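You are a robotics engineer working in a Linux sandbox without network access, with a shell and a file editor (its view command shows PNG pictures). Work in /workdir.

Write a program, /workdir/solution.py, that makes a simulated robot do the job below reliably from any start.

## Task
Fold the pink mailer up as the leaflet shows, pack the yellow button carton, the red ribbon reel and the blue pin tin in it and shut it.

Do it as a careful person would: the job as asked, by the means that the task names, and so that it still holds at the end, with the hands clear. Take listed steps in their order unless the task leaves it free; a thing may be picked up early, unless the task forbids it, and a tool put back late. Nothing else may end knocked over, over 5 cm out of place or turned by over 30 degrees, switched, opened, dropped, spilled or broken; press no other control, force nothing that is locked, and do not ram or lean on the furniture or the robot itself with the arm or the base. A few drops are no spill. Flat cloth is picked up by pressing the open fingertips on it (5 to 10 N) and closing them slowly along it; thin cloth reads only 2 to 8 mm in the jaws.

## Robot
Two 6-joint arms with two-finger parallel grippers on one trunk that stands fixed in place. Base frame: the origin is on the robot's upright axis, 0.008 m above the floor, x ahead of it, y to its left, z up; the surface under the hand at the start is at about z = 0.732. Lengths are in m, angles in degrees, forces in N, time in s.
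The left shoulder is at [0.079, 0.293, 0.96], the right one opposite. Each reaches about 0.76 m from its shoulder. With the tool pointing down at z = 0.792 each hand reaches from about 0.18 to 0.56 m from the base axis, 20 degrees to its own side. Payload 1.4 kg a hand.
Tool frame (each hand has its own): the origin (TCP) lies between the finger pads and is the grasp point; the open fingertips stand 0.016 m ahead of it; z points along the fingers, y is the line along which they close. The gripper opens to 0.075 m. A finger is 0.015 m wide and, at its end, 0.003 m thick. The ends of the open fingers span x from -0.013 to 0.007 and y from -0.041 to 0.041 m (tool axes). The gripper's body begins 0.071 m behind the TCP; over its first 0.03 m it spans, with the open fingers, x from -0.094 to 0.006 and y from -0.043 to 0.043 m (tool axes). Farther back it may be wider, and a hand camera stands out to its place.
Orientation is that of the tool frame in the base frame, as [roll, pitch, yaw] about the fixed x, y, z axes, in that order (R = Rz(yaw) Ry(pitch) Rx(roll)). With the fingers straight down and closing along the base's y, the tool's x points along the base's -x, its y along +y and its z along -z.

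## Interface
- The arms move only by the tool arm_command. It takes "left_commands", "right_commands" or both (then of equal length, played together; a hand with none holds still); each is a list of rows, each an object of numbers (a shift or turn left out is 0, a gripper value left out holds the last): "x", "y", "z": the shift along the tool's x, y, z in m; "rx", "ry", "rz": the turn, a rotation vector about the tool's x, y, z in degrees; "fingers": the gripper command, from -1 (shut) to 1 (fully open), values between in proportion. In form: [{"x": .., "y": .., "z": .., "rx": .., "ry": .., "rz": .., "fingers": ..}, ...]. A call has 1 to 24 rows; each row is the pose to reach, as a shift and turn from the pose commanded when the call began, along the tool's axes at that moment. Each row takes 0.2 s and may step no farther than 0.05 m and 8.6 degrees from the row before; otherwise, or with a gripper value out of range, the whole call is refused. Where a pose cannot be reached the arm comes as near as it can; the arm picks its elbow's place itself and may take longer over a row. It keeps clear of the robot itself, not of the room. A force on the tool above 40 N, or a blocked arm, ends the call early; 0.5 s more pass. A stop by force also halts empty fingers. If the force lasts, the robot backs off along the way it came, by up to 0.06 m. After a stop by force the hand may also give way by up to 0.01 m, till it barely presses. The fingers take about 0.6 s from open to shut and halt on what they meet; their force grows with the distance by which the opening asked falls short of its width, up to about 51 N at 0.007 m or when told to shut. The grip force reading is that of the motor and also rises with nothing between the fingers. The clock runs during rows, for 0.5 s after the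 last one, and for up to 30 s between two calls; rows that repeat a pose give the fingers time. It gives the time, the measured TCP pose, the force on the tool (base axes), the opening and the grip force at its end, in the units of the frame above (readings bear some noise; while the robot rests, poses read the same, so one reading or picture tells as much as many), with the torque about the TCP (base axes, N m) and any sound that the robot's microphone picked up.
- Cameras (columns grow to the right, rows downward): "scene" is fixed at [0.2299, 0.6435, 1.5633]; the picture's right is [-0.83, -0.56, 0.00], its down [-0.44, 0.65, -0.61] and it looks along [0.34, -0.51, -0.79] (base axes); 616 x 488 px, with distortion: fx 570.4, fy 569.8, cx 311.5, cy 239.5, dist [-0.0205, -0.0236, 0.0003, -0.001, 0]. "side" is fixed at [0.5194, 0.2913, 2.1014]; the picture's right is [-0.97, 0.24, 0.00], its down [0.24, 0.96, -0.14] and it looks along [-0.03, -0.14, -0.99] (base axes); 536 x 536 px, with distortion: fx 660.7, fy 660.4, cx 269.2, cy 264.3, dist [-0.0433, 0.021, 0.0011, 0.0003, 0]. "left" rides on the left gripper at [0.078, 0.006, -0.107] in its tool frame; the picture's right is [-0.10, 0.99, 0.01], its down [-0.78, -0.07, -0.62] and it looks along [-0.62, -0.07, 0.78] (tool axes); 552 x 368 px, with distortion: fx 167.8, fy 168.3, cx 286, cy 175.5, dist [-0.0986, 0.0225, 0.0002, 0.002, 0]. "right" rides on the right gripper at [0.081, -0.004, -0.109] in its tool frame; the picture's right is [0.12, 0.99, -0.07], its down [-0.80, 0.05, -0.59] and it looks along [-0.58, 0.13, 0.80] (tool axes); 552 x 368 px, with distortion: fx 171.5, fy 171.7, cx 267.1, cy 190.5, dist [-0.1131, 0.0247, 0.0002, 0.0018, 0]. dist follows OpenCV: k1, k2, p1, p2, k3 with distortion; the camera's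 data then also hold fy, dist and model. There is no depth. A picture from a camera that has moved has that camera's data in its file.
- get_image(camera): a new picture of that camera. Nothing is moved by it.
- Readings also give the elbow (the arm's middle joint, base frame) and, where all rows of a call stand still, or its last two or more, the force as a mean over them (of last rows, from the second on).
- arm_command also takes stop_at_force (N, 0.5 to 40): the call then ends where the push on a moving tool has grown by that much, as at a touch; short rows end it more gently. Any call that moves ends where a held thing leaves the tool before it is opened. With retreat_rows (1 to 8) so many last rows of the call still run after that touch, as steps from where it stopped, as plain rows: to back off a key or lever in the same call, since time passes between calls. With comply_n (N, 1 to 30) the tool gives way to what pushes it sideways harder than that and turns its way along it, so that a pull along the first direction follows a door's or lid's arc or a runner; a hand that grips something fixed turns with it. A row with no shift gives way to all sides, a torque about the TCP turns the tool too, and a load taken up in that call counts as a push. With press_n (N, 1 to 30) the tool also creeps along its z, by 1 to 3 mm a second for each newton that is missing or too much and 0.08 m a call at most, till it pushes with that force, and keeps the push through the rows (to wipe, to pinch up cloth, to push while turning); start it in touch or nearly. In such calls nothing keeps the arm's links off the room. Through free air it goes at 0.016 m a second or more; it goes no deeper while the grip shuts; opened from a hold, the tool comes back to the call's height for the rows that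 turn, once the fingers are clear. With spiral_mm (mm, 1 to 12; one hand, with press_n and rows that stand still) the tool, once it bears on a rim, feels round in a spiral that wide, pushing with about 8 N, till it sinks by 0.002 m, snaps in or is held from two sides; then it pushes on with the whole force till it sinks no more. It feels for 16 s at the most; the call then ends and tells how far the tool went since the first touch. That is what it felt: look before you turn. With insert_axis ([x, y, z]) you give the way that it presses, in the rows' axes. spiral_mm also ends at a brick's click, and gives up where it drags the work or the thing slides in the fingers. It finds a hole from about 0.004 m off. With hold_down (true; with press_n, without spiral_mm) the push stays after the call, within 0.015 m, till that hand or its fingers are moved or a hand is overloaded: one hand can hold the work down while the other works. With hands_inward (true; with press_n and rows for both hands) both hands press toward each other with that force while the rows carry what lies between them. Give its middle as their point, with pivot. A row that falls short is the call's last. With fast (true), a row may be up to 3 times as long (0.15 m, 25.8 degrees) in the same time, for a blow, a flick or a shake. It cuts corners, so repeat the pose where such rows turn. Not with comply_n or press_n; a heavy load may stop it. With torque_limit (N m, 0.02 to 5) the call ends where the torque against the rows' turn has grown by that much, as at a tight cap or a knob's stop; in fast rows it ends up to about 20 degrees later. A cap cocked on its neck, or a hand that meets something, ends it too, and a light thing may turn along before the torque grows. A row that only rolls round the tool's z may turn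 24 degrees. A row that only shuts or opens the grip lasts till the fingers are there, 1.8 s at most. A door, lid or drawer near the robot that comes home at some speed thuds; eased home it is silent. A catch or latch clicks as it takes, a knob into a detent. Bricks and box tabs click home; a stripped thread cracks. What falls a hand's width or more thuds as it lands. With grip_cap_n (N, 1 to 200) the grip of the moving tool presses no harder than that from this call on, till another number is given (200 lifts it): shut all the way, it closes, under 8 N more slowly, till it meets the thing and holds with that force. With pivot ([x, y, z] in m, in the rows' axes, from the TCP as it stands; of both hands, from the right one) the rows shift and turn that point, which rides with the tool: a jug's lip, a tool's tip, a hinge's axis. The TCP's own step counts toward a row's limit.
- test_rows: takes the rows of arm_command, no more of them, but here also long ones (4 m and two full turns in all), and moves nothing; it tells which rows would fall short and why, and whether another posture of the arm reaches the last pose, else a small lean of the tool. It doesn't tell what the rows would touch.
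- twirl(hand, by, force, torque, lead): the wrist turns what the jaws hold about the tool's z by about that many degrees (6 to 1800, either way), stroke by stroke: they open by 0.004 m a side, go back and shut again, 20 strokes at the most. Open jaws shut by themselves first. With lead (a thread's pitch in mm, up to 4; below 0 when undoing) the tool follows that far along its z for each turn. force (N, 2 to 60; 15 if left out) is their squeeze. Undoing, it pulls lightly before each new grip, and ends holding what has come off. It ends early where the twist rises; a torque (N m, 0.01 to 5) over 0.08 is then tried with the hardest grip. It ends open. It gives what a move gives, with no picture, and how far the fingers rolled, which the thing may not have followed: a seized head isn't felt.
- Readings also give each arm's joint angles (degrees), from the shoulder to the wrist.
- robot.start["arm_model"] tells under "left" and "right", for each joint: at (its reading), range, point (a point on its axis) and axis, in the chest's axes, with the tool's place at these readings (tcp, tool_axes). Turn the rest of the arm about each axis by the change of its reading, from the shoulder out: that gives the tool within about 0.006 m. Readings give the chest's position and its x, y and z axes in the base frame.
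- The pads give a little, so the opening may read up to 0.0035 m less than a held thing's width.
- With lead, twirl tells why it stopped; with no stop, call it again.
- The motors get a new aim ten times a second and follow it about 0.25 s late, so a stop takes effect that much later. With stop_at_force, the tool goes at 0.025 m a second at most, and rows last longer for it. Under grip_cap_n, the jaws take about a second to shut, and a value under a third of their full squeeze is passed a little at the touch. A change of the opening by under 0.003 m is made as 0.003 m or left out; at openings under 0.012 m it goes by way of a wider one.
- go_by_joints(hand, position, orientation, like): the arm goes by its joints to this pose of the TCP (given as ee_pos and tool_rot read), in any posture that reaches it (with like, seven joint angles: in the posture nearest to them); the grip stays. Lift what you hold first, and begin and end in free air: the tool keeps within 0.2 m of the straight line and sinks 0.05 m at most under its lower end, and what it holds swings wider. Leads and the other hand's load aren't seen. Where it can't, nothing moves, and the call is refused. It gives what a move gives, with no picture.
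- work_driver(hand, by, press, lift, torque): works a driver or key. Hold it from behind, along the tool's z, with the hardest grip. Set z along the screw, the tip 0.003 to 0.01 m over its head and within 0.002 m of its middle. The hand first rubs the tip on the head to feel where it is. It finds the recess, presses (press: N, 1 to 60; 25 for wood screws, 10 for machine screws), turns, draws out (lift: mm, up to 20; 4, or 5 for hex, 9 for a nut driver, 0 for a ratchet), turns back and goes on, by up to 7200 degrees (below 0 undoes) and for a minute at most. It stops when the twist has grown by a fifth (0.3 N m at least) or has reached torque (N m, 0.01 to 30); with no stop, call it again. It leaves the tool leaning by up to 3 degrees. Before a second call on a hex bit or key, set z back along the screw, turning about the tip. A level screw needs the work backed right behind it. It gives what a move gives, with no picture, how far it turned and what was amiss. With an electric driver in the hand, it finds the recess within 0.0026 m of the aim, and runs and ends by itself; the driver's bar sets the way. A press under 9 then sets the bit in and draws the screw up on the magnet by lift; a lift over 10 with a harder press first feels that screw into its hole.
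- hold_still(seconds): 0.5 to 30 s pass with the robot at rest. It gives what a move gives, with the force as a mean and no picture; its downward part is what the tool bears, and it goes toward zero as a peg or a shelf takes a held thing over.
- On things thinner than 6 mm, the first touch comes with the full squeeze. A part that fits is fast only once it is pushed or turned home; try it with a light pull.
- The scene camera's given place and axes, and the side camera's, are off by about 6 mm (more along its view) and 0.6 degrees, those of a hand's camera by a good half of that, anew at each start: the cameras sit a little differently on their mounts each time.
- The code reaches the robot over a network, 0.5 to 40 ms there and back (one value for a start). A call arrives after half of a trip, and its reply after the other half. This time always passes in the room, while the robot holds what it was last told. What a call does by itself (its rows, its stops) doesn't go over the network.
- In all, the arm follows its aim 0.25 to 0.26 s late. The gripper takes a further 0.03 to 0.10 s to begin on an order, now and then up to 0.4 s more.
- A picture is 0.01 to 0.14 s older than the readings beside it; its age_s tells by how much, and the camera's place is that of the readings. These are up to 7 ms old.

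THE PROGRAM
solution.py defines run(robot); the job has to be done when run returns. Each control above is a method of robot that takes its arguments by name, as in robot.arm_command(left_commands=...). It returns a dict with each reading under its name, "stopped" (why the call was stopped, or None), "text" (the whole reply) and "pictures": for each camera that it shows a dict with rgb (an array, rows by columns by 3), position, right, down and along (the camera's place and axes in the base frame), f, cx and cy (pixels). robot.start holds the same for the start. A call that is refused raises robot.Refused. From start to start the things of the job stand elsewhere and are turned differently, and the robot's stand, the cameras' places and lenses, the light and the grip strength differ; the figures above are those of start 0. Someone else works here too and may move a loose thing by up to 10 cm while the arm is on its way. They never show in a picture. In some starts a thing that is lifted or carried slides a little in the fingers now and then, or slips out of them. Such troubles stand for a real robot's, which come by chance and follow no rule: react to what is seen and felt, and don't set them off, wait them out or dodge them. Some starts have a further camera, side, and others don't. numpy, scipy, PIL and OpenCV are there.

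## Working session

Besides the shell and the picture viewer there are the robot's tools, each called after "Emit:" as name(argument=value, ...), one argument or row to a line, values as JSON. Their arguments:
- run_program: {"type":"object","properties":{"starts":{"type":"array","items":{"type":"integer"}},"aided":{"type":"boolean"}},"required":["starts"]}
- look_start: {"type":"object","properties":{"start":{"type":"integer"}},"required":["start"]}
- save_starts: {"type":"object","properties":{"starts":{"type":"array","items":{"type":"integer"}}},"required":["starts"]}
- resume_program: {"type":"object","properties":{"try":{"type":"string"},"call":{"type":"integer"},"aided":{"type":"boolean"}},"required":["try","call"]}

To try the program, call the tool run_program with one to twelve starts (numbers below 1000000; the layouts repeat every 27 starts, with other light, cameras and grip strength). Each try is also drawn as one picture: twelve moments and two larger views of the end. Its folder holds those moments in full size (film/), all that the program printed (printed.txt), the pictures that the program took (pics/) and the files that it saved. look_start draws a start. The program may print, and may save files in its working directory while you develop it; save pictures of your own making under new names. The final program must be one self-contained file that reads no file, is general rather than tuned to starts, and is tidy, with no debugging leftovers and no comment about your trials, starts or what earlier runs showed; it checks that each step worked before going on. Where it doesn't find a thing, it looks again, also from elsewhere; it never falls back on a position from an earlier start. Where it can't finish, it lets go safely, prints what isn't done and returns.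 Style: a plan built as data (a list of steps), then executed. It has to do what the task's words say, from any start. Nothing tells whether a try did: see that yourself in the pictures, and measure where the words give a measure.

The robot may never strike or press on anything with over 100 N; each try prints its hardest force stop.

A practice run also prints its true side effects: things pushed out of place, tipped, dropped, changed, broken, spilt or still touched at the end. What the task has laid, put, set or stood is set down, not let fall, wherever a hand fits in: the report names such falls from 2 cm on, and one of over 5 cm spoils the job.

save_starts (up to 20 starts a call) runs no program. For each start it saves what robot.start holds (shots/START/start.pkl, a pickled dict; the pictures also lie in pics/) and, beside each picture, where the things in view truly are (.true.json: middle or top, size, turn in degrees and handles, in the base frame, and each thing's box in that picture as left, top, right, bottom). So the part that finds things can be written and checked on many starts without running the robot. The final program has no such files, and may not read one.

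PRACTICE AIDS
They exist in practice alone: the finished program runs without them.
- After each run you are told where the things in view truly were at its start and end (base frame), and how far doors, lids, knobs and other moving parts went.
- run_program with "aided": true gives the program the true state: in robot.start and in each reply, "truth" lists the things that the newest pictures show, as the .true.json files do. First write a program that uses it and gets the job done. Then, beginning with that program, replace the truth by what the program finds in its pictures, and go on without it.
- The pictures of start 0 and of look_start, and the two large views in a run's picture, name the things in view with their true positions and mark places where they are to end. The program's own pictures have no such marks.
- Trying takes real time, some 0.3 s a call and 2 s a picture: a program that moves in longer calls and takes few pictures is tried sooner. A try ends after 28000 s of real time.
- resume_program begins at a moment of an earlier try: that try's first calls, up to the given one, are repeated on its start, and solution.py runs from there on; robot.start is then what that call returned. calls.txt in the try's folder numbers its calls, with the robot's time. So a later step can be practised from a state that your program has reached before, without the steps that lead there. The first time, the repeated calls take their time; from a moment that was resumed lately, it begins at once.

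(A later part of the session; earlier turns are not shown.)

Emit:
run_program(
  starts=[62,84,87,74,75,76],
  aided=true,
)

```text
start 62: the program ran to its end; ended at 433 s after 606 calls; force stops 0; side effects: none; picture: runs/134_start62/film.png
truly, at the start (base frame, m): pink mailer middle [0.358, 0.214, 0.735], turned -111.0 degrees; yellow button carton middle [0.476, -0.058, 0.749], turned 56.0 degrees; pink mailer inside top [0.362, 0.213, 0.736], turned -111.0 degrees; red ribbon reel middle [0.314, -0.066, 0.75], turned 148.0 degrees; blue pin tin middle [0.384, -0.084, 0.749], turned 109.0 degrees; pink mailer right front ear middle [0.233, 0.138, 0.735], turned to -0.0 degrees (shut 90.0, open 0.0); pink mailer front wall middle [0.274, 0.247, 0.735], turned to 0.0 degrees (shut 90.0, open 0.0); pink mailer right outer wall middle [0.313, 0.098, 0.735], turned to -0.0 degrees (shut 90.0, open 0.0); pink mailer right wall top middle [0.3, 0.065, 0.735], turned to 0.0 degrees (shut 90.0, open 0.0); pink mailer right inner wall middle [0.288, 0.033, 0.735], turned to 0.0 degrees (shut 90.0, open 0.0); notions board middle [0.389, -0.067, 0.737], turned -87.0 degrees; pink mailer right back ear middle [0.399, 0.073, 0.735], turned to 0.0 degrees (shut 90.0, open 0.0); pink mailer back wall middle [0.443, 0.181, 0.735], turned to -0.0 degrees (shut 90.0, open 0.0); pink mailer left front ear middle [0.317, 0.355, 0.735], turned to -0.0 degrees (shut 90.0, open 0.0); pink mailer left outer wall middle [0.403, 0.33, 0.735], turned to -0.0 degrees (shut 90.0, open 0.0); pink mailer left wall top middle [0.416, 0.363, 0.735], turned to 0.0 degrees (shut 90.0, open 0.0)
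truly, at the end (base frame, m): pink mailer middle [0.374, 0.229, 0.735], turned -82.0 degrees; yellow button carton middle [0.476, -0.058, 0.749], turned 56.0 degrees; pink mailer inside top [0.378, 0.229, 0.736], turned -82.0 degrees; red ribbon reel middle [0.314, -0.066, 0.75], turned 148.0 degrees; blue pin tin middle [0.384, -0.084, 0.749], turned 109.0 degrees; pink mailer left lid wing middle [0.454, 0.346, 0.85], turned to 0.0 degrees (shut 90.0, open 0.0); pink mailer right lid wing middle [0.482, 0.138, 0.85], turned to 0.6 degrees (shut 90.0, open 0.0); pink mailer right inner wall middle [0.4, 0.037, 0.736], turned to 1.2 degrees (shut 90.0, open 0.0); pink mailer left inner wall middle [0.347, 0.421, 0.735], turned to 0.1 degrees (shut 90.0, open 0.0); pink mailer right wall top middle [0.396, 0.07, 0.735], turned to 0.9 degrees (shut 90.0, open 0.0); pink mailer left wall top middle [0.352, 0.387, 0.735], turned to 0.1 degrees (shut 90.0, open 0.0); pink mailer right front ear middle [0.322, 0.104, 0.764], turned to -0.9 degrees (shut 90.0, open 0.0); pink mailer left front ear middle [0.29, 0.335, 0.764], turned to -0.6 degrees (shut 90.0, open 0.0); pink mailer left back ear middle [0.404, 0.326, 0.771], turned to 84.6 degrees (shut 90.0, open 0.0); pink mailer right back ear middle [0.457, 0.123, 0.763], turned to -0.4 degrees (shut 90.0, open 0.0); pink mailer right outer wall middle [0.391, 0.105, 0.735], turned to -0.0 degrees (shut 90.0, open 0.0)
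truly, parts that move: pink mailer right front ear turns from 90 (shut) to 0 (open) degrees: -0 at the start, -6 to -0 on the way, -0.9 at the end; pink mailer front wall turns from 90 (shut) to 0 (open) degrees: 0 at the start, 0 to 137.7 on the way, 73.6 at the end; pink mailer right outer wall turns from 90 (shut) to 0 (open) degrees: -0 at the start, -2 to 2.5 on the way, -0 at the end; pink mailer right wall top turns from 90 (shut) to 0 (open) degrees: 0 at the start, 0 to 5 on the way, 0.9 at the end; pink mailer right inner wall turns from 90 (shut) to 0 (open) degrees: 0 at the start, 0 to 1.2 on the way, 1.2 at the end; pink mailer right back ear turns from 90 (shut) to 0 (open) degrees: 0 at the start, -10.7 to 1.4 on the way, -0.4 at the end; pink mailer back wall turns from 90 (shut) to 0 (open) degrees: -0 at the start, -0 to 141.1 on the way, 72 at the end; pink mailer left front ear turns from 90 (shut) to 0 (open) degrees: -0 at the start, -6 to -0 on the way, -0.6 at the end
slide the blank within reach: the blank did not slide all the way
lift the back wall off the table: row 1 steps farther than a row can; nothing moved
fold the left front ear in: left hand would fall short: row 10 (row 10: the arm would meet the robot's body; short by 0.006 m and 1.0 degrees; no clear posture reaches the last pose from here; it does with the tool turned by [-11.0, 7.0, -7.0] degrees about the base axes)
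fold the left front ear in: left hand would fall short: row 10 (row 10: the arm would meet the robot's body; short by 0.006 m and 1.0 degrees; no clear posture reaches the last pose from here; it does with the tool turned by [-11.0, 7.0, -7.0] degrees about the base axes)
fold the left front ear in: left hand would fall short: row 10 (row 10: the arm would meet the robot's body; short by 0.004 m and 1.0 degrees; no clear posture reaches the last pose from here; it does with the tool turned by [-11.0, 7.0, -7.0] degrees about the base axes)
fold the left front ear in: left hand would fall short: row 10 (row 10: the arm would meet the robot's body; short by 0.004 m and 1.0 degrees; no clear posture reaches the last pose from here; it does with the tool turned by [-11.0, 7.0, -7.0] degrees about the base axes)

start 84: the program ran to its end; ended at 1050 s after 1399 calls; force stops 1, the hardest at 40 N; side effects: none; picture: runs/134_start84/film.png
truly, at the start (base frame, m): pink mailer middle [0.313, 0.127, 0.736], turned -67.0 degrees; yellow button carton middle [0.428, -0.195, 0.751], turned 120.0 degrees; pink mailer inside top [0.316, 0.129, 0.737], turned -67.0 degrees; red ribbon reel middle [0.293, -0.126, 0.751], turned -140.0 degrees; blue pin tin middle [0.347, -0.159, 0.751], turned 20.0 degrees; pink mailer back wall middle [0.396, 0.162, 0.736], turned to -0.0 degrees (shut 90.0, open 0.0); pink mailer left back ear middle [0.35, 0.269, 0.736], turned to 0.0 degrees (shut 90.0, open 0.0); pink mailer left outer wall middle [0.265, 0.243, 0.736], turned to -0.0 degrees (shut 90.0, open 0.0); pink mailer lid middle [0.478, 0.196, 0.736], turned to -0.0 degrees (shut 90.0, open 0.0); notions board middle [0.359, -0.154, 0.739], turned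 -115.0 degrees; pink mailer right back ear middle [0.44, 0.054, 0.736], turned to 0.0 degrees (shut 90.0, open 0.0); pink mailer left lid wing middle [0.438, 0.294, 0.736], turned to 0.0 degrees (shut 90.0, open 0.0); pink mailer left wall top middle [0.251, 0.275, 0.736], turned to 0.0 degrees (shut 90.0, open 0.0); pink mailer front wall middle [0.229, 0.092, 0.736], turned to 0.0 degrees (shut 90.0, open 0.0); pink mailer right outer wall middle [0.361, 0.012, 0.736], turned to -0.0 degrees (shut 90.0, open 0.0); pink mailer right inner wall middle [0.387, -0.052, 0.736], turned to 0.0 degrees (shut 90.0, open 0.0)
truly, at the end (base frame, m): pink mailer right wall top middle [0.366, -0.073, 0.799], turned to 93.2 degrees (shut 90.0, open 0.0); notions board middle [0.359, -0.154, 0.739], turned -115.0 degrees; pink mailer left wall top middle [0.391, 0.106, 0.799], turned to 91.5 degrees (shut 90.0, open 0.0); pink mailer right outer wall middle [0.366, -0.076, 0.768], turned to 89.6 degrees (shut 90.0, open 0.0); pink mailer right lid wing middle [0.368, -0.065, 0.773], turned to 89.0 degrees (shut 90.0, open 0.0); pink mailer right inner wall middle [0.367, -0.069, 0.768], turned to 86.2 degrees (shut 90.0, open 0.0); pink mailer left outer wall middle [0.392, 0.109, 0.768], turned to 89.6 degrees (shut 90.0, open 0.0); pink mailer left lid wing middle [0.391, 0.097, 0.773], turned to 91.1 degrees (shut 90.0, open 0.0); pink mailer left inner wall middle [0.391, 0.102, 0.768], turned to 87.8 degrees (shut 90.0, open 0.0); pink mailer lid middle [0.379, 0.016, 0.797], turned to 91.5 degrees (shut 90.0, open 0.0); pink mailer back wall middle [0.437, 0.008, 0.768], turned to 90.8 degrees (shut 90.0, open 0.0); pink mailer tuck flap middle [0.323, 0.024, 0.766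], turned to 88.1 degrees (shut 90.0, open 0.0); pink mailer front wall middle [0.32, 0.025, 0.767], turned to 89.4 degrees (shut 90.0, open 0.0); open mailing box middle [0.633, 0.449, 0.796], turned -11.0 degrees; mailer leaflet middle [0.78, 0.072, 0.867], turned -94.0 degrees; small yellow t-shirt middle [0.428, 0.636, 0.769], its own corners (two of the hem, then the upper outer ends) [[0.396, 0.627, 0.747], [0.421, 0.618, 0.74], [0.481, 0.546, 0.74], [0.408, 0.737, 0.74]], the middle of its top edge [0.473, 0.65, 0.74], 21% lying open
truly, parts that move: pink mailer back wall turns from 90 (shut) to 0 (open) degrees: -0 at the start, -0 to 143.6 on the way, 90.8 at the end; pink mailer left back ear turns from 90 (shut) to 0 (open) degrees: 0 at the start, -16.9 to 144.6 on the way, 89.5 at the end; pink mailer left outer wall turns from 90 (shut) to 0 (open) degrees: -0 at the start, -0 to 90.4 on the way, 89.6 at the end; pink mailer lid turns from 90 (shut) to 0 (open) degrees: -0 at the start, -14.9 to 91.5 on the way, 91.5 at the end; pink mailer right back ear turns from 90 (shut) to 0 (open) degrees: 0 at the start, -16.9 to 145.6 on the way, 89.5 at the end; pink mailer left lid wing turns from 90 (shut) to 0 (open) degrees: 0 at the start, 0 to 156.6 on the way, 91.1 at the end; pink mailer left wall top turns from 90 (shut) to 0 (open) degrees: 0 at the start, 0 to 92.8 on the way, 91.5 at the end; pink mailer front wall turns from 90 (shut) to 0 (open) degrees: 0 at the start, 0 to 141 on the way, 89.4 at the end
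lift the front wall off the table: stopped in row 2 (left hand): the force on the tool passed its limit at 40 N (the readings are from after the stop); the commanded pose is now the measured one
fold the right lid wing in: the right wing crease stands at 58 degrees

start 87: the program ran to its end; ended at 1323 s after 1862 calls; force stops 0; side effects: ml ribbon on the floor; ml pins on the floor; ml buttons on the floor; picture: runs/134_start87/film.png
truly, at the start (base frame, m): pink mailer middle [0.451, 0.136, 0.732], turned -73.0 degrees; yellow button carton middle [0.698, -0.179, 0.748], turned 75.0 degrees; pink mailer inside top [0.455, 0.137, 0.734], turned -73.0 degrees; red ribbon reel middle [0.535, -0.164, 0.748], turned 7.0 degrees; blue pin tin middle [0.607, -0.198, 0.747], turned -150.0 degrees; pink mailer front wall middle [0.365, 0.108, 0.732], turned to -0.0 degrees (shut 90.0, open 0.0); pink mailer right front ear middle [0.401, -0.002, 0.732], turned to -0.0 degrees (shut 90.0, open 0.0); pink mailer left front ear middle [0.331, 0.22, 0.732], turned to -0.0 degrees (shut 90.0, open 0.0); pink mailer right outer wall middle [0.488, 0.016, 0.732], turned to -0.0 degrees (shut 90.0, open 0.0); pink mailer left outer wall middle [0.413, 0.255, 0.732], turned to -0.0 degrees (shut 90.0, open 0.0); pink mailer right wall top middle [0.499, -0.017, 0.732], turned to 0.0 degrees (shut 90.0, open 0.0); pink mailer left wall top middle [0.403, 0.288, 0.732], turned to 0.0 degrees (shut 90.0, open 0.0); pink mailer right inner wall middle [0.509, -0.05, 0.732], turned to 0.0 degrees (shut 90.0, open 0.0); pink mailer back wall middle [0.537, 0.163, 0.732], turned to -0.0 degrees (shut 90.0, open 0.0); pink mailer left inner wall middle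 [0.392, 0.321, 0.732], turned to 0.0 degrees (shut 90.0, open 0.0); pink mailer right back ear middle [0.571, 0.052, 0.732], turned to 0.0 degrees (shut 90.0, open 0.0)
truly, at the end (base frame, m): pink mailer middle [0.32, -0.067, 0.162], turned -96.0 degrees; yellow button carton middle [0.326, -0.149, 0.001], turned 149.0 degrees; pink mailer inside top [0.315, -0.067, 0.161], turned -96.0 degrees; notions board middle [0.609, -0.179, 0.735], turned -84.0 degrees; small yellow t-shirt middle [0.504, 0.625, 0.765], its own corners (two of the hem, then the upper outer ends) [[0.473, 0.611, 0.743], [0.499, 0.606, 0.736], [0.568, 0.543, 0.736], [0.469, 0.722, 0.736]], the middle of its top edge [0.546, 0.645, 0.736], 21% lying open; washing tub middle [0.503, 0.626, 0.772], turned -86.0 degrees
truly, parts that move: pink mailer front wall turns from 90 (shut) to 0 (open) degrees: -0 at the start, -0 to 140.2 on the way, 90.6 at the end; pink mailer right front ear turns from 90 (shut) to 0 (open) degrees: -0 at the start, -11.2 to 151.8 on the way, 89.5 at the end; pink mailer left front ear turns from 90 (shut) to 0 (open) degrees: -0 at the start, -11.2 to 148.6 on the way, 89.5 at the end; pink mailer right outer wall turns from 90 (shut) to 0 (open) degrees: -0 at the start, -0 to 90.5 on the way, 89.6 at the end; pink mailer left outer wall turns from 90 (shut) to 0 (open) degrees: -0 at the start, -0 to 90.4 on the way, 89.6 at the end; pink mailer right wall top turns from 90 (shut) to 0 (open) degrees: 0 at the start, 0 to 98.2 on the way, 95 at the end; pink mailer left wall top turns from 90 (shut) to 0 (open) degrees: 0 at the start, 0 to 98.6 on the way, 92.5 at the end; pink mailer right inner wall turns from 90 (shut) to 0 (open) degrees: 0 at the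 start, 0 to 103.5 on the way, 85.1 at the end
slide the blank within reach: the blank did not slide all the way
pack the yellow button carton: the yellow button carton had to be moved first
shut the lid: a hand was held up on its way
shut the lid: the right hand is caught on something
shut the lid: the right hand is caught on something
shut the lid: a hand was held up on its way
open the lid again: the mailer is not in sight
open the lid again: the mailer is not in sight
open the lid again: the mailer is not in sight
open the lid again: the mailer is not in sight

start 74: the program ran to its end; ended at 1339 s after 1846 calls; force stops 0; side effects: none; picture: runs/134_start74/film.png
truly, at the start (base frame, m): pink mailer middle [0.413, 0.133, 0.744], turned -131.0 degrees; yellow button carton middle [0.419, -0.159, 0.76], turned 112.0 degrees; pink mailer inside top [0.416, 0.131, 0.745], turned -131.0 degrees; red ribbon reel middle [0.278, -0.121, 0.76], turned -49.0 degrees; blue pin tin middle [0.351, -0.121, 0.76], turned -105.0 degrees; notions board middle [0.353, -0.135, 0.747], turned -105.0 degrees; pink mailer front wall middle [0.344, 0.192, 0.744], turned to 0.0 degrees (shut 90.0, open 0.0); pink mailer right inner wall middle [0.287, -0.014, 0.744], turned to 0.0 degrees (shut 90.0, open 0.0); pink mailer right front ear middle [0.27, 0.103, 0.744], turned to -0.0 degrees (shut 90.0, open 0.0); pink mailer right wall top middle [0.309, 0.012, 0.744], turned to 0.0 degrees (shut 90.0, open 0.0); pink mailer left front ear middle [0.421, 0.279, 0.744], turned to -0.0 degrees (shut 90.0, open 0.0); pink mailer right back ear middle [0.405, -0.013, 0.744], turned to 0.0 degrees (shut 90.0, open 0.0); pink mailer right outer wall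 middle [0.332, 0.038, 0.744], turned to -0.0 degrees (shut 90.0, open 0.0); pink mailer left outer wall middle [0.494, 0.228, 0.744], turned to -0.0 degrees (shut 90.0, open 0.0); pink mailer back wall middle [0.482, 0.074, 0.744], turned to -0.0 degrees (shut 90.0, open 0.0); pink mailer right lid wing middle [0.481, -0.064, 0.744], turned to 0.0 degrees (shut 90.0, open 0.0)
truly, at the end (base frame, m): pink mailer middle [0.374, 0.043, 0.744], turned -93.0 degrees; yellow button carton middle [0.375, -0.019, 0.754], turned -4.0 degrees; pink mailer inside top [0.378, 0.043, 0.745], turned -93.0 degrees; red ribbon reel middle [0.396, 0.098, 0.753], turned -162.0 degrees; blue pin tin middle [0.37, 0.045, 0.754], turned -128.0 degrees; pink mailer right lid wing middle [0.393, -0.048, 0.859], turned to 68.4 degrees (shut 90.0, open 0.0); pink mailer left lid wing middle [0.401, 0.124, 0.859], turned to 90.4 degrees (shut 90.0, open 0.0); pink mailer right wall top middle [0.369, -0.047, 0.807], turned to 93.9 degrees (shut 90.0, open 0.0); pink mailer left wall top middle [0.379, 0.133, 0.807], turned to 93.1 degrees (shut 90.0, open 0.0); notions board middle [0.353, -0.135, 0.747], turned -105.0 degrees; pink mailer right outer wall middle [0.369, -0.05, 0.776], turned to 89.6 degrees (shut 90.0, open 0.0); pink mailer left outer wall middle [0.379, 0.137, 0.776], turned to 89.6 degrees (shut 90.0, open 0.0); pink mailer right inner wall middle [0.369, -0.043, 0.775], turned to 85.5 degrees (shut 90.0, open 0.0); pink mailer left inner wall middle [0.379, 0.13, 0.775], turned to 86.2 degrees (shut 90.0, open 0.0); pink mailer tuck flap middle [0.38, 0.043, 0.913], turned to 89.0 degrees (shut 90.0, open 0.0); pink mailer lid middle [0.42, 0.041, 0.863], turned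 to 10.8 degrees (shut 90.0, open 0.0)
truly, parts that move: pink mailer front wall turns from 90 (shut) to 0 (open) degrees: 0 at the start, 0 to 139.7 on the way, 90.6 at the end; pink mailer right inner wall turns from 90 (shut) to 0 (open) degrees: 0 at the start, 0 to 103.9 on the way, 85.5 at the end; pink mailer right front ear turns from 90 (shut) to 0 (open) degrees: -0 at the start, -10.1 to 150.7 on the way, 89.5 at the end; pink mailer right wall top turns from 90 (shut) to 0 (open) degrees: 0 at the start, 0 to 95.2 on the way, 93.9 at the end; pink mailer left front ear turns from 90 (shut) to 0 (open) degrees: -0 at the start, -10.1 to 146.4 on the way, 89.5 at the end; pink mailer right back ear turns from 90 (shut) to 0 (open) degrees: 0 at the start, -14.5 to 145.2 on the way, 89.5 at the end; pink mailer right outer wall turns from 90 (shut) to 0 (open) degrees: -0 at the start, -0 to 90.5 on the way, 89.6 at the end; pink mailer left outer wall turns from 90 (shut) to 0 (open) degrees: -0 at the start, -0 to 90.5 on the way, 89.6 at the end
slide the blank within reach: the blank did not slide all the way
lift the front wall off the table: the front crease stands at 4 degrees
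shut the lid: the right hand is caught on something
shut the lid: right hand would fall short: row 1 (row 1: the arm would meet the other arm; short by 0.012 m and 5.0 degrees; another posture of the arm reaches the last pose)
shut the lid: right hand would fall short: row 1 (row 1: the arm would meet the other arm; short by 0.009 m and 4.0 degrees; another posture of the arm reaches the last pose)
shut the lid: the right hand is caught on something
shut the lid: right hand would fall short: row 1 (row 1: the arm would meet the other arm; short by 0.009 m and 3.0 degrees; another posture of the arm reaches the last pose)
shut the lid: right hand would fall short: row 1 (row 1: the arm would meet the other arm; short by 0.019 m and 9.0 degrees; another posture of the arm reaches the last pose)

start 75: the program ran to its end; ended at 1202 s after 1717 calls; force stops 0; side effects: none; picture: runs/134_start75/film.png
truly, at the start (base frame, m): pink mailer middle [0.468, 0.069, 0.74], turned -80.0 degrees; yellow button carton middle [0.567, -0.22, 0.755], turned 10.0 degrees; pink mailer inside top [0.472, 0.069, 0.741], turned -80.0 degrees; red ribbon reel middle [0.472, -0.22, 0.755], turned -15.0 degrees; blue pin tin middle [0.418, -0.189, 0.756], turned -68.0 degrees; pink mailer front wall middle [0.379, 0.053, 0.74], turned to 0.0 degrees (shut 90.0, open 0.0); notions board middle [0.489, -0.21, 0.743], turned -91.0 degrees; pink mailer left front ear middle [0.36, 0.168, 0.74], turned to -0.0 degrees (shut 90.0, open 0.0); pink mailer right front ear middle [0.4, -0.061, 0.74], turned to -0.0 degrees (shut 90.0, open 0.0); pink mailer right inner wall middle [0.502, -0.123, 0.74], turned to 0.0 degrees (shut 90.0, open 0.0); pink mailer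 right wall top middle [0.496, -0.089, 0.74], turned to 0.0 degrees (shut 90.0, open 0.0); pink mailer left outer wall middle [0.446, 0.192, 0.74], turned to -0.0 degrees (shut 90.0, open 0.0); pink mailer right outer wall middle [0.49, -0.054, 0.74], turned to -0.0 degrees (shut 90.0, open 0.0); pink mailer left wall top middle [0.44, 0.226, 0.74], turned to 0.0 degrees (shut 90.0, open 0.0); pink mailer left inner wall middle [0.434, 0.26, 0.74], turned to 0.0 degrees (shut 90.0, open 0.0); pink mailer back wall middle [0.557, 0.084, 0.74], turned to -0.0 degrees (shut 90.0, open 0.0)
truly, at the end (base frame, m): pink mailer middle [0.411, 0.001, 0.74], turned -96.0 degrees; yellow button carton middle [0.405, -0.058, 0.75], turned -8.0 degrees; pink mailer inside top [0.415, 0.001, 0.741], turned -96.0 degrees; red ribbon reel middle [0.439, 0.051, 0.75], turned -24.0 degrees; blue pin tin middle [0.4, 0.012, 0.75], turned -79.0 degrees; pink mailer right lid wing middle [0.425, -0.09, 0.855], turned to 72.0 degrees (shut 90.0, open 0.0); pink mailer left lid wing middle [0.443, 0.081, 0.855], turned to 87.5 degrees (shut 90.0, open 0.0); pink mailer right wall top middle [0.402, -0.088, 0.803], turned to 93.8 degrees (shut 90.0, open 0.0); pink mailer left wall top middle [0.421, 0.091, 0.803], turned to 92.7 degrees (shut 90.0, open 0.0); pink mailer right outer wall middle [0.401, -0.092, 0.772], turned to 89.6 degrees (shut 90.0, open 0.0); pink mailer right inner wall middle [0.402, -0.085, 0.772], turned to 85.5 degrees (shut 90.0, open 0.0); pink mailer left outer wall middle [0.421, 0.094, 0.772], turned to 89.6 degrees (shut 90.0, open 0.0); pink mailer left inner wall middle [0.421, 0.087, 0.772], turned to 86.6 degrees (shut 90.0, open 0.0); notions board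 middle [0.489, -0.21, 0.743], turned -91.0 degrees; pink mailer tuck flap middle [0.417, 0.001, 0.912], turned to 84.9 degrees (shut 90.0, open 0.0); pink mailer lid middle [0.457, -0.004, 0.859], turned to 11.0 degrees (shut 90.0, open 0.0)
truly, parts that move: pink mailer front wall turns from 90 (shut) to 0 (open) degrees: 0 at the start, 0 to 144.4 on the way, 90.6 at the end; pink mailer left front ear turns from 90 (shut) to 0 (open) degrees: -0 at the start, -22.1 to 150.2 on the way, 89.5 at the end; pink mailer right front ear turns from 90 (shut) to 0 (open) degrees: -0 at the start, -22.1 to 151.2 on the way, 89.5 at the end; pink mailer right inner wall turns from 90 (shut) to 0 (open) degrees: 0 at the start, 0 to 110.5 on the way, 85.5 at the end; pink mailer right wall top turns from 90 (shut) to 0 (open) degrees: 0 at the start, 0 to 95.4 on the way, 93.8 at the end; pink mailer left outer wall turns from 90 (shut) to 0 (open) degrees: -0 at the start, -0 to 90.4 on the way, 89.6 at the end; pink mailer right outer wall turns from 90 (shut) to 0 (open) degrees: -0 at the start, -0 to 90.4 on the way, 89.6 at the end; pink mailer left wall top turns from 90 (shut) to 0 (open) degrees: 0 at the start, 0 to 98.1 on the way, 92.7 at the end
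lift the front wall off the table: the front crease stands at 7 degrees
shut the lid: right hand would fall short: row 1 (row 1: the arm would meet the other arm; short by 0.014 m and 3.0 degrees; no clear posture reaches the last pose from here; it does with the tool turned by [-2.0, 11.0, 10.0] degrees about the base axes)
shut the lid: right hand would fall short: row 1 (row 1: the arm would meet the other arm; short by 0.018 m and 5.0 degrees; another posture of the arm reaches the last pose)
shut the lid: a hand was held up on its way
shut the lid: the right hand is caught on something
shut the lid: right hand would fall short: row 1 (row 1: the arm would meet the other arm; short by 0.011 m and 2.0 degrees; no clear posture reaches the last pose from here; it does with the tool turned by [-2.0, 11.0, 10.0] degrees about the base axes)
shut the lid: right hand would fall short: row 1 (row 1: the arm would meet the other arm; short by 0.008 m and 2.0 degrees; no clear posture reaches the last pose from here; it does with the tool turned by [-2.0, 10.0, 11.0] degrees about the base axes)

start 76: the program ran to its end; ended at 1066 s after 1437 calls; force stops 0; side effects: none; picture: runs/134_start76/film.png
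truly, at the start (base frame, m): pink mailer middle [0.341, 0.09, 0.732], turned -111.0 degrees; yellow button carton middle [0.49, -0.22, 0.748], turned 21.0 degrees; pink mailer inside top [0.345, 0.088, 0.733], turned -111.0 degrees; red ribbon reel middle [0.336, -0.217, 0.748], turned 76.0 degrees; blue pin tin middle [0.406, -0.246, 0.748], turned 72.0 degrees; pink mailer right front ear middle [0.217, 0.013, 0.732], turned to -0.0 degrees (shut 90.0, open 0.0); pink mailer front wall middle [0.257, 0.122, 0.732], turned to 0.0 degrees (shut 90.0, open 0.0); pink mailer right outer wall middle [0.297, -0.027, 0.732], turned to -0.0 degrees (shut 90.0, open 0.0); pink mailer right wall top middle [0.285, -0.06, 0.732], turned to 0.0 degrees (shut 90.0, open 0.0); notions board middle [0.419, -0.224, 0.735], turned -90.0 degrees; pink mailer right inner wall middle [0.272, -0.092, 0.732], turned to 0.0 degrees (shut 90.0, open 0.0); pink mailer right back ear middle [0.383, -0.051, 0.732], turned to 0.0 degrees (shut 90.0, open 0.0); pink mailer back wall middle [0.426, 0.057, 0.732], turned to -0.0 degrees (shut 90.0, open 0.0); pink mailer left front ear middle [0.299, 0.23, 0.732], turned to -0.0 degrees (shut 90.0, open 0.0); pink mailer left outer wall middle [0.386, 0.206, 0.732], turned to -0.0 degrees (shut 90.0, open 0.0); pink mailer right lid wing middle [0.472, -0.073, 0.732], turned to 0.0 degrees (shut 90.0, open 0.0)
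truly, at the end (base frame, m): pink mailer middle [0.295, -0.054, 0.732], turned -61.0 degrees; yellow button carton middle [0.328, -0.101, 0.742], turned 26.0 degrees; pink mailer inside top [0.299, -0.052, 0.733], turned -61.0 degrees; red ribbon reel middle [0.293, -0.006, 0.742], turned 74.0 degrees; blue pin tin middle [0.291, -0.059, 0.742], turned 90.0 degrees; pink mailer left lid wing middle [0.279, 0.031, 0.849], turned to 90.1 degrees (shut 90.0, open 0.0); pink mailer left wall top middle [0.251, 0.025, 0.795], turned to 92.8 degrees (shut 90.0, open 0.0); pink mailer right lid wing middle [0.367, -0.121, 0.849], turned to 61.6 degrees (shut 90.0, open 0.0); pink mailer left inner wall middle [0.253, 0.021, 0.764], turned to 86.5 degrees (shut 90.0, open 0.0); pink mailer left outer wall middle [0.25, 0.028, 0.764], turned to 89.6 degrees (shut 90.0, open 0.0); pink mailer tuck flap middle [0.307, -0.048, 0.905], turned to 87.7 degrees (shut 90.0, open 0.0); pink mailer front wall middle [0.244, -0.083, 0.763], turned to 90.6 degrees (shut 90.0, open 0.0); pink mailer right wall top middle [0.339, -0.133, 0.795], turned to 93.7 degrees (shut 90.0, open 0.0); pink mailer lid middle [0.339, -0.03, 0.852], turned to 8.8 degrees (shut 90.0, open 0.0); notions board middle [0.42, -0.224, 0.735], turned -90.0 degrees; pink mailer right outer wall middle [0.341, -0.136, 0.764], turned to 89.6 degrees (shut 90.0, open 0.0)
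truly, parts that move: pink mailer right front ear turns from 90 (shut) to 0 (open) degrees: -0 at the start, -9.9 to 153.7 on the way, 89.5 at the end; pink mailer front wall turns from 90 (shut) to 0 (open) degrees: 0 at the start, 0 to 139.6 on the way, 90.6 at the end; pink mailer right outer wall turns from 90 (shut) to 0 (open) degrees: -0 at the start, -0.1 to 90.5 on the way, 89.6 at the end; pink mailer right wall top turns from 90 (shut) to 0 (open) degrees: 0 at the start, 0 to 97.3 on the way, 93.7 at the end; pink mailer right inner wall turns from 90 (shut) to 0 (open) degrees: 0 at the start, 0 to 108.6 on the way, 85.7 at the end; pink mailer right back ear turns from 90 (shut) to 0 (open) degrees: 0 at the start, -17.3 to 143.2 on the way, 89.5 at the end; pink mailer back wall turns from 90 (shut) to 0 (open) degrees: -0 at the start, -0 to 143.7 on the way, 90 at the end; pink mailer left front ear turns from 90 (shut) to 0 (open) degrees: -0 at the start, -9.9 to 148.7 on the way, 89.5 at the end
slide the blank within reach: the blank did not slide all the way
lift the front wall off the table: the front crease stands at 9 degrees
pack the blue pin tin: the fingers do not get down beside the blue pin tin
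shut the lid: the right hand is caught on something
make room for the lid: left hand would fall short: row 2, 3, 4, 5, 6 (row 2: the arm would meet the robot's body; short by 0.016 m and 1.0 degrees; no clear posture reaches the last pose from here; it does with the tool turned by [-6.0, 9.0, -11.0] degrees about the base axes)
make room for the lid: a hand was held up on its way
make room for the lid: left hand would fall short: row 4 (row 4: the arm would meet the robot's body; short by 0.024 m and 3.0 degrees; no clear posture reaches the last pose from here)
make room for the lid: left hand would fall short: row 4 (row 4: the arm would meet the robot's body; short by 0.026 m and 3.0 degrees; no clear posture reaches the last pose from here)
```

```bash
cd /workdir && ls && wc -l src/*.py && cat lg.sh mv.sh && ls -d */ && ls tries 2>/dev/null | tail -20
```

```text
build.py
callno.sh
dev
last.sh
lg.sh
logs.sh
mv.sh
pics
runs
shots
show.sh
solution.py
src
start0
stub.sh
table.pkl
tmp
   66 src/a_geometry.py
  142 src/b_arm.py
  122 src/c_mailer.py
  226 src/d_vision.py
  212 src/e_hand.py
  104 src/f_job.py
  198 src/g_survey.py
  290 src/h_walls.py
  108 src/hooks.py
  233 src/i_packing.py
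  169 src/j_lid.py
  119 src/z_plan.py
 1989 total
#!/bin/bash
# lg.sh RUN: failures and the fold results in short
cd /workdir; for d in runs/$1*; do echo "== $d $(grep -E '\] .* ok' $d/log.txt | sed -E 's/^#[0-9]+ [0-9]+s \[([0-9]+)\].* ok [-0-9,]+/\1:/' | grep = | tr '\n' ' ')"; grep -E 'FAIL|EXTRA|CRASH|Error' $d/log.txt | grep -v "'heard': 'click" | sed 's/the \(left\|right\) hand is caught on something/caught/; s/Trouble//' | cut -c1-${2:-170}; done; date +%H:%M
#!/bin/bash
# mv.sh RUN from to
awk -v a=$2 -v b=$3 '{n=substr($1,2)+0; if(n>=a&&n<=b) print}' $(ls -d /workdir/runs/$1 2>/dev/null || ls -d /workdir/runs/$1*)/moves.txt | sed 's/-0\b/0/g' | cut -c1-${4:-140}
dev/
pics/
runs/
shots/
src/
start0/
tmp/
```

```bash
cd /workdir && cat src/j_lid.py
```

```text
from i_packing import *


# ---------------------------------------------------------------- the lid

HINGE = np.array([59, 5, 63.2])
POST = Way((-14, 30, 150), leaning(-90, 15, 34))
FRONT_STOP = Way((-64, 10, 14), leaning(-90, 18, 38))
BESIDE_LID = Way((-4, 82, 70), leaning(90, 0, 42), 74)


def along(angle):
    """The direction of a panel that has come so far from upright toward the front."""
    return rot(Y, -angle) @ Z


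def fold_wing(hand, overfold):
    """Sweeps a wing inward, well past square. It is pushed low down, where the lid gives least."""
    def at(angle, push=0):
        give, height, radius = (interp(angle, (0, 12, 50, 100, 150), values) for values in (
            (lid - 4, lid + 6, lid + 8, 0, -9), (*[39 + inset] * 3, 48, 52), (*[38 - inset] * 3, 37, 37)))
        swung = rot(Z, angle)
        place = HINGE + 77 * Y + height * along(give) + swung @ (3, radius, 0)
        axes = leaning(interp(angle, (0, 120), (55, 70)), interp(angle, (0, 70, 150), (-12, -5, 35)),
                       interp(angle, (0, 50), (43, 52)))
        return Way(place, axes, 0, -push * swung @ X)

    lid, inset = hand.job.mailer.folds['lid'], 3 * hand.job.misses
    hand.swing(at(0).but((20, 42, 36)))
    hand.go(at(0).but(20 * X), speed=90)
    hand.follow([at(0)], within=4)
    hand.follow([at(angle, 2.8) for angle in (12, 26, 40, 55, 70, 85, 100)], within=8)
    hand.follow([at(angle, 2.5) for angle in (115, 130, 141, overfold)], within=4)
    hand.job.wait(SETTING_TIME)
    hand.go(*(at(angle) for angle in (135, 115, 95, 80)), at(80).but((0, 60, 10)), speed=70)
    hand.park()
    hand.job.expect({f'{hand.side} wing': 88})
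    hand.job.look(f'{hand.side} wing')


def bend_tuck(hand):
    """Takes the tuck flap by its faces and rolls it toward the front, leaving the lid upright."""
    def at(lid, tuck, gap=0, twist=0):
        place = HINGE + 51 * Y + 114.6 * along(lid - 1) + 23 * along(lid + tuck - 1)
        return Way(place, leaning(-90, lid + tuck, 56), gap, torque=-twist * Y)

    now = hand.job.mailer.folds['lid'], hand.job.mailer.folds['tuck']
    hand.swing(at(*now, 40).back(75))
    hand.go(at(*now, 40), speed=80)
    hand.go(at(*now, 12), at(*now), grip=35)
    if not 1 < hand.width < 8:
        raise Trouble('the tuck flap is not between the fingers')
    hand.go(*(at(*stage, twist=.2) for stage in np.linspace(now, (-26, 106), 6)[1:]), spin=45)
    hand.job.wait(2 * SETTING_TIME)
    hand.go(at(-14, 86), at(-3, 68), at(-3, 68, 24), at(-3, 68, 24).back(75), speed=80, spin=50)
    hand.park()
    hand.job.expect({'lid': -4, 'tuck': 59})
    hand.job.look('lid', 'tuck')


def straddle(lid, tuck, on_tuck=0, on_lid=0, gap=None):
    """One finger outside the tuck flap, the other close behind the lid."""
    pitch, shutting, bending = np.clip(lid - 22, -8, 38), along(lid + 90), along(lid + tuck + 90)
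    reach = 114.6 * along(lid) + 40 * along(lid + tuck) - HALF_CARD * bending
    gap = gap or (reach @ shutting + 3) / (along(pitch + 90) @ shutting)
    return one_finger(HINGE + reach, leaning(-90, pitch, 45), gap, X, on_tuck * bending + on_lid * shutting)


def back_stop(push=0):
    """One fingertip on the table, the other against the top of the back wall."""
    return one_finger(np.array([68, 42, 1]), leaning(-10, -9, 48), 68, Z, -push * Z)


def take_tuck(hand):
    """Bends the tuck flap past square, while the other hand keeps the lid from falling forward."""
    job, other = hand.job, hand.other
    lid, tuck = job.mailer.folds['lid'] - 4, job.mailer.folds['tuck']
    over = straddle(lid, tuck, gap=65)
    other.swing(POST.but((-40, 90, 20)))
    hand.swing(over.but((0, 90, 35)))
    job.check()
    other.go(POST.but(-30 * X), POST, speed=90)
    hand.go(over.but(30 * Z), over.but(8 * Z), speed=80)
    stages = (lid + 2, tuck + 6, 1), (4, tuck + 8, 1.5), (7, 75, 2.5), (6, 86, 3.5), (6, 96, 4), (5, 104, 4)
    hand.follow([straddle(*stage, gap=65) for stage in stages] + [straddle(4, 112, 3.5, gap=48)], grip=25)
    other.go(POST.but(-30 * X), POST.but((-40, 150, 0)), speed=120)


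def lower_lid(hand):
    """Brings the lid down with the tuck flap held in, while the other hand keeps the box from sliding:
    forward while the lid is steep, then backward."""
    def look(lid):
        job.expect({'lid': lid, 'tuck': 116})
        job.look('lid', 'tuck')

    def lower(*angles):
        hand.follow([straddle(angle, 111, 3, 2) for angle in angles])

    job, other = hand.job, hand.other
    job.expect({'lid': 5, 'tuck': 116})
    other.swing(FRONT_STOP.but((-25, 60, 45)))
    look(5)
    other.go(FRONT_STOP.but(-18 * X), FRONT_STOP, speed=70)
    lower(10, 20, 30, 40)
    other.go(FRONT_STOP.but(-18 * X), FRONT_STOP.but((-30, 130, 60)), speed=90)
    job.expect({'lid': 35})
    other.swing(back_stop().but((32, 120, 90)))
    other.go(back_stop().but((32, 20, 70)), back_stop().but((32, 0, 8)), speed=100)
    look(35)
    other.go(back_stop().but(5 * Z), back_stop(), back_stop(5), back_stop(10))
    lower(40, 50, 60, 70)


def raise_lid(hand):
    """Lifts a lid whose tuck flap has missed the box, with the fingertips under that flap."""
    def under(angle, push=0):
        inward = along(angle + tuck + 90)
        place = HINGE - 22 * Y + 114.6 * along(angle - 3) + 40 * along(angle + tuck - 3)
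        return Way(place + interp(angle, (0, 55), (3, 28)) * inward, leaning(-90, 50, 24), 0, -push * inward)

    lid, tuck = hand.job.mailer.folds['lid'], hand.job.mailer.folds['tuck']
    hand.swing(under(lid).but((-30, 110, 30)))
    hand.go(under(lid).but((-45, 0, 10)), under(lid).but(-10 * X), speed=90)
    hand.go(*(under(angle, 2) for angle in np.linspace(lid, -50, 9)), speed=70)
    hand.job.wait(2 * SETTING_TIME)
    hand.go(under(-20), under(0), under(22), under(22).but(80 * Y), speed=80)
    hand.park()
    hand.job.expect({'lid': 4, 'tuck': 45})
    hand.job.look('lid', 'tuck')
    if hand.job.mailer.folds['lid'] > 20:
        raise Trouble('the lid has not come up')


def tucked(mailer):
    return mailer.folds['lid'] + mailer.folds['tuck'] > 150


def gape(mailer, view):
    """How wide a band of shade shows between the lid and the nearer side wall."""
    side = np.sign((view.eye - mailer.origin) @ rot(Z, mailer.yaw) @ Y)
    strip = np.array(list(product(range(-45, -14, 5), side * np.arange(60, 90), [HINGE[2] + HALF_CARD])))
    colour, plain = view.colours(mailer.origin + strip @ rot(Z, mailer.yaw).T)
    return 30 * np.mean(plain & (colour[:, 2] < np.percentile(colour[:, 2], 90) - .15))


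def shut_lid(hand):
    """Brings the lid down and presses it home."""
    def on_lid(lid, pitch, gap, push, radius=78):
        place = HINGE + radius * along(lid) - HALF_CARD * along(lid + 90)
        return one_finger(place, leaning(-90, pitch, 45), gap, -X, push * along(lid + 90))

    job = hand.job
    if tucked(job.mailer):
        hand.swing(on_lid(50, 3, 72, 0).but(30 * Z))
    else:
        take_tuck(hand)
        lower_lid(hand)
        hand.go(on_lid(70, 6, 44, 2), keep=True)
        hand.go(on_lid(77, -3, 62, 2.5))
        hand.other.let_go()
    for stage in (84, 3, 72, 4, 86), (91, 3, 72, 6, 92), (91, 3, 72, 12, 92):
        hand.go(on_lid(*stage))
    job.wait(2 * SETTING_TIME)
    hand.go(*(on_lid(angle, 3, 72, 0, 92) for angle in (90, 80, 60, 40)), on_lid(40, 3, 72, 0, 92).but((0, 90, 40)))
    hand.park()
    job.wait(SETTING_TIME)
    job.expect({'lid': 91, 'tuck': 89})
    close_views = [view for name, view in zip(job.poses, job.look('lid', 'tuck')) if name in HANDS]
    return 'the lid gapes' if min(gape(job.mailer, view) for view in close_views) > 3 else None
```

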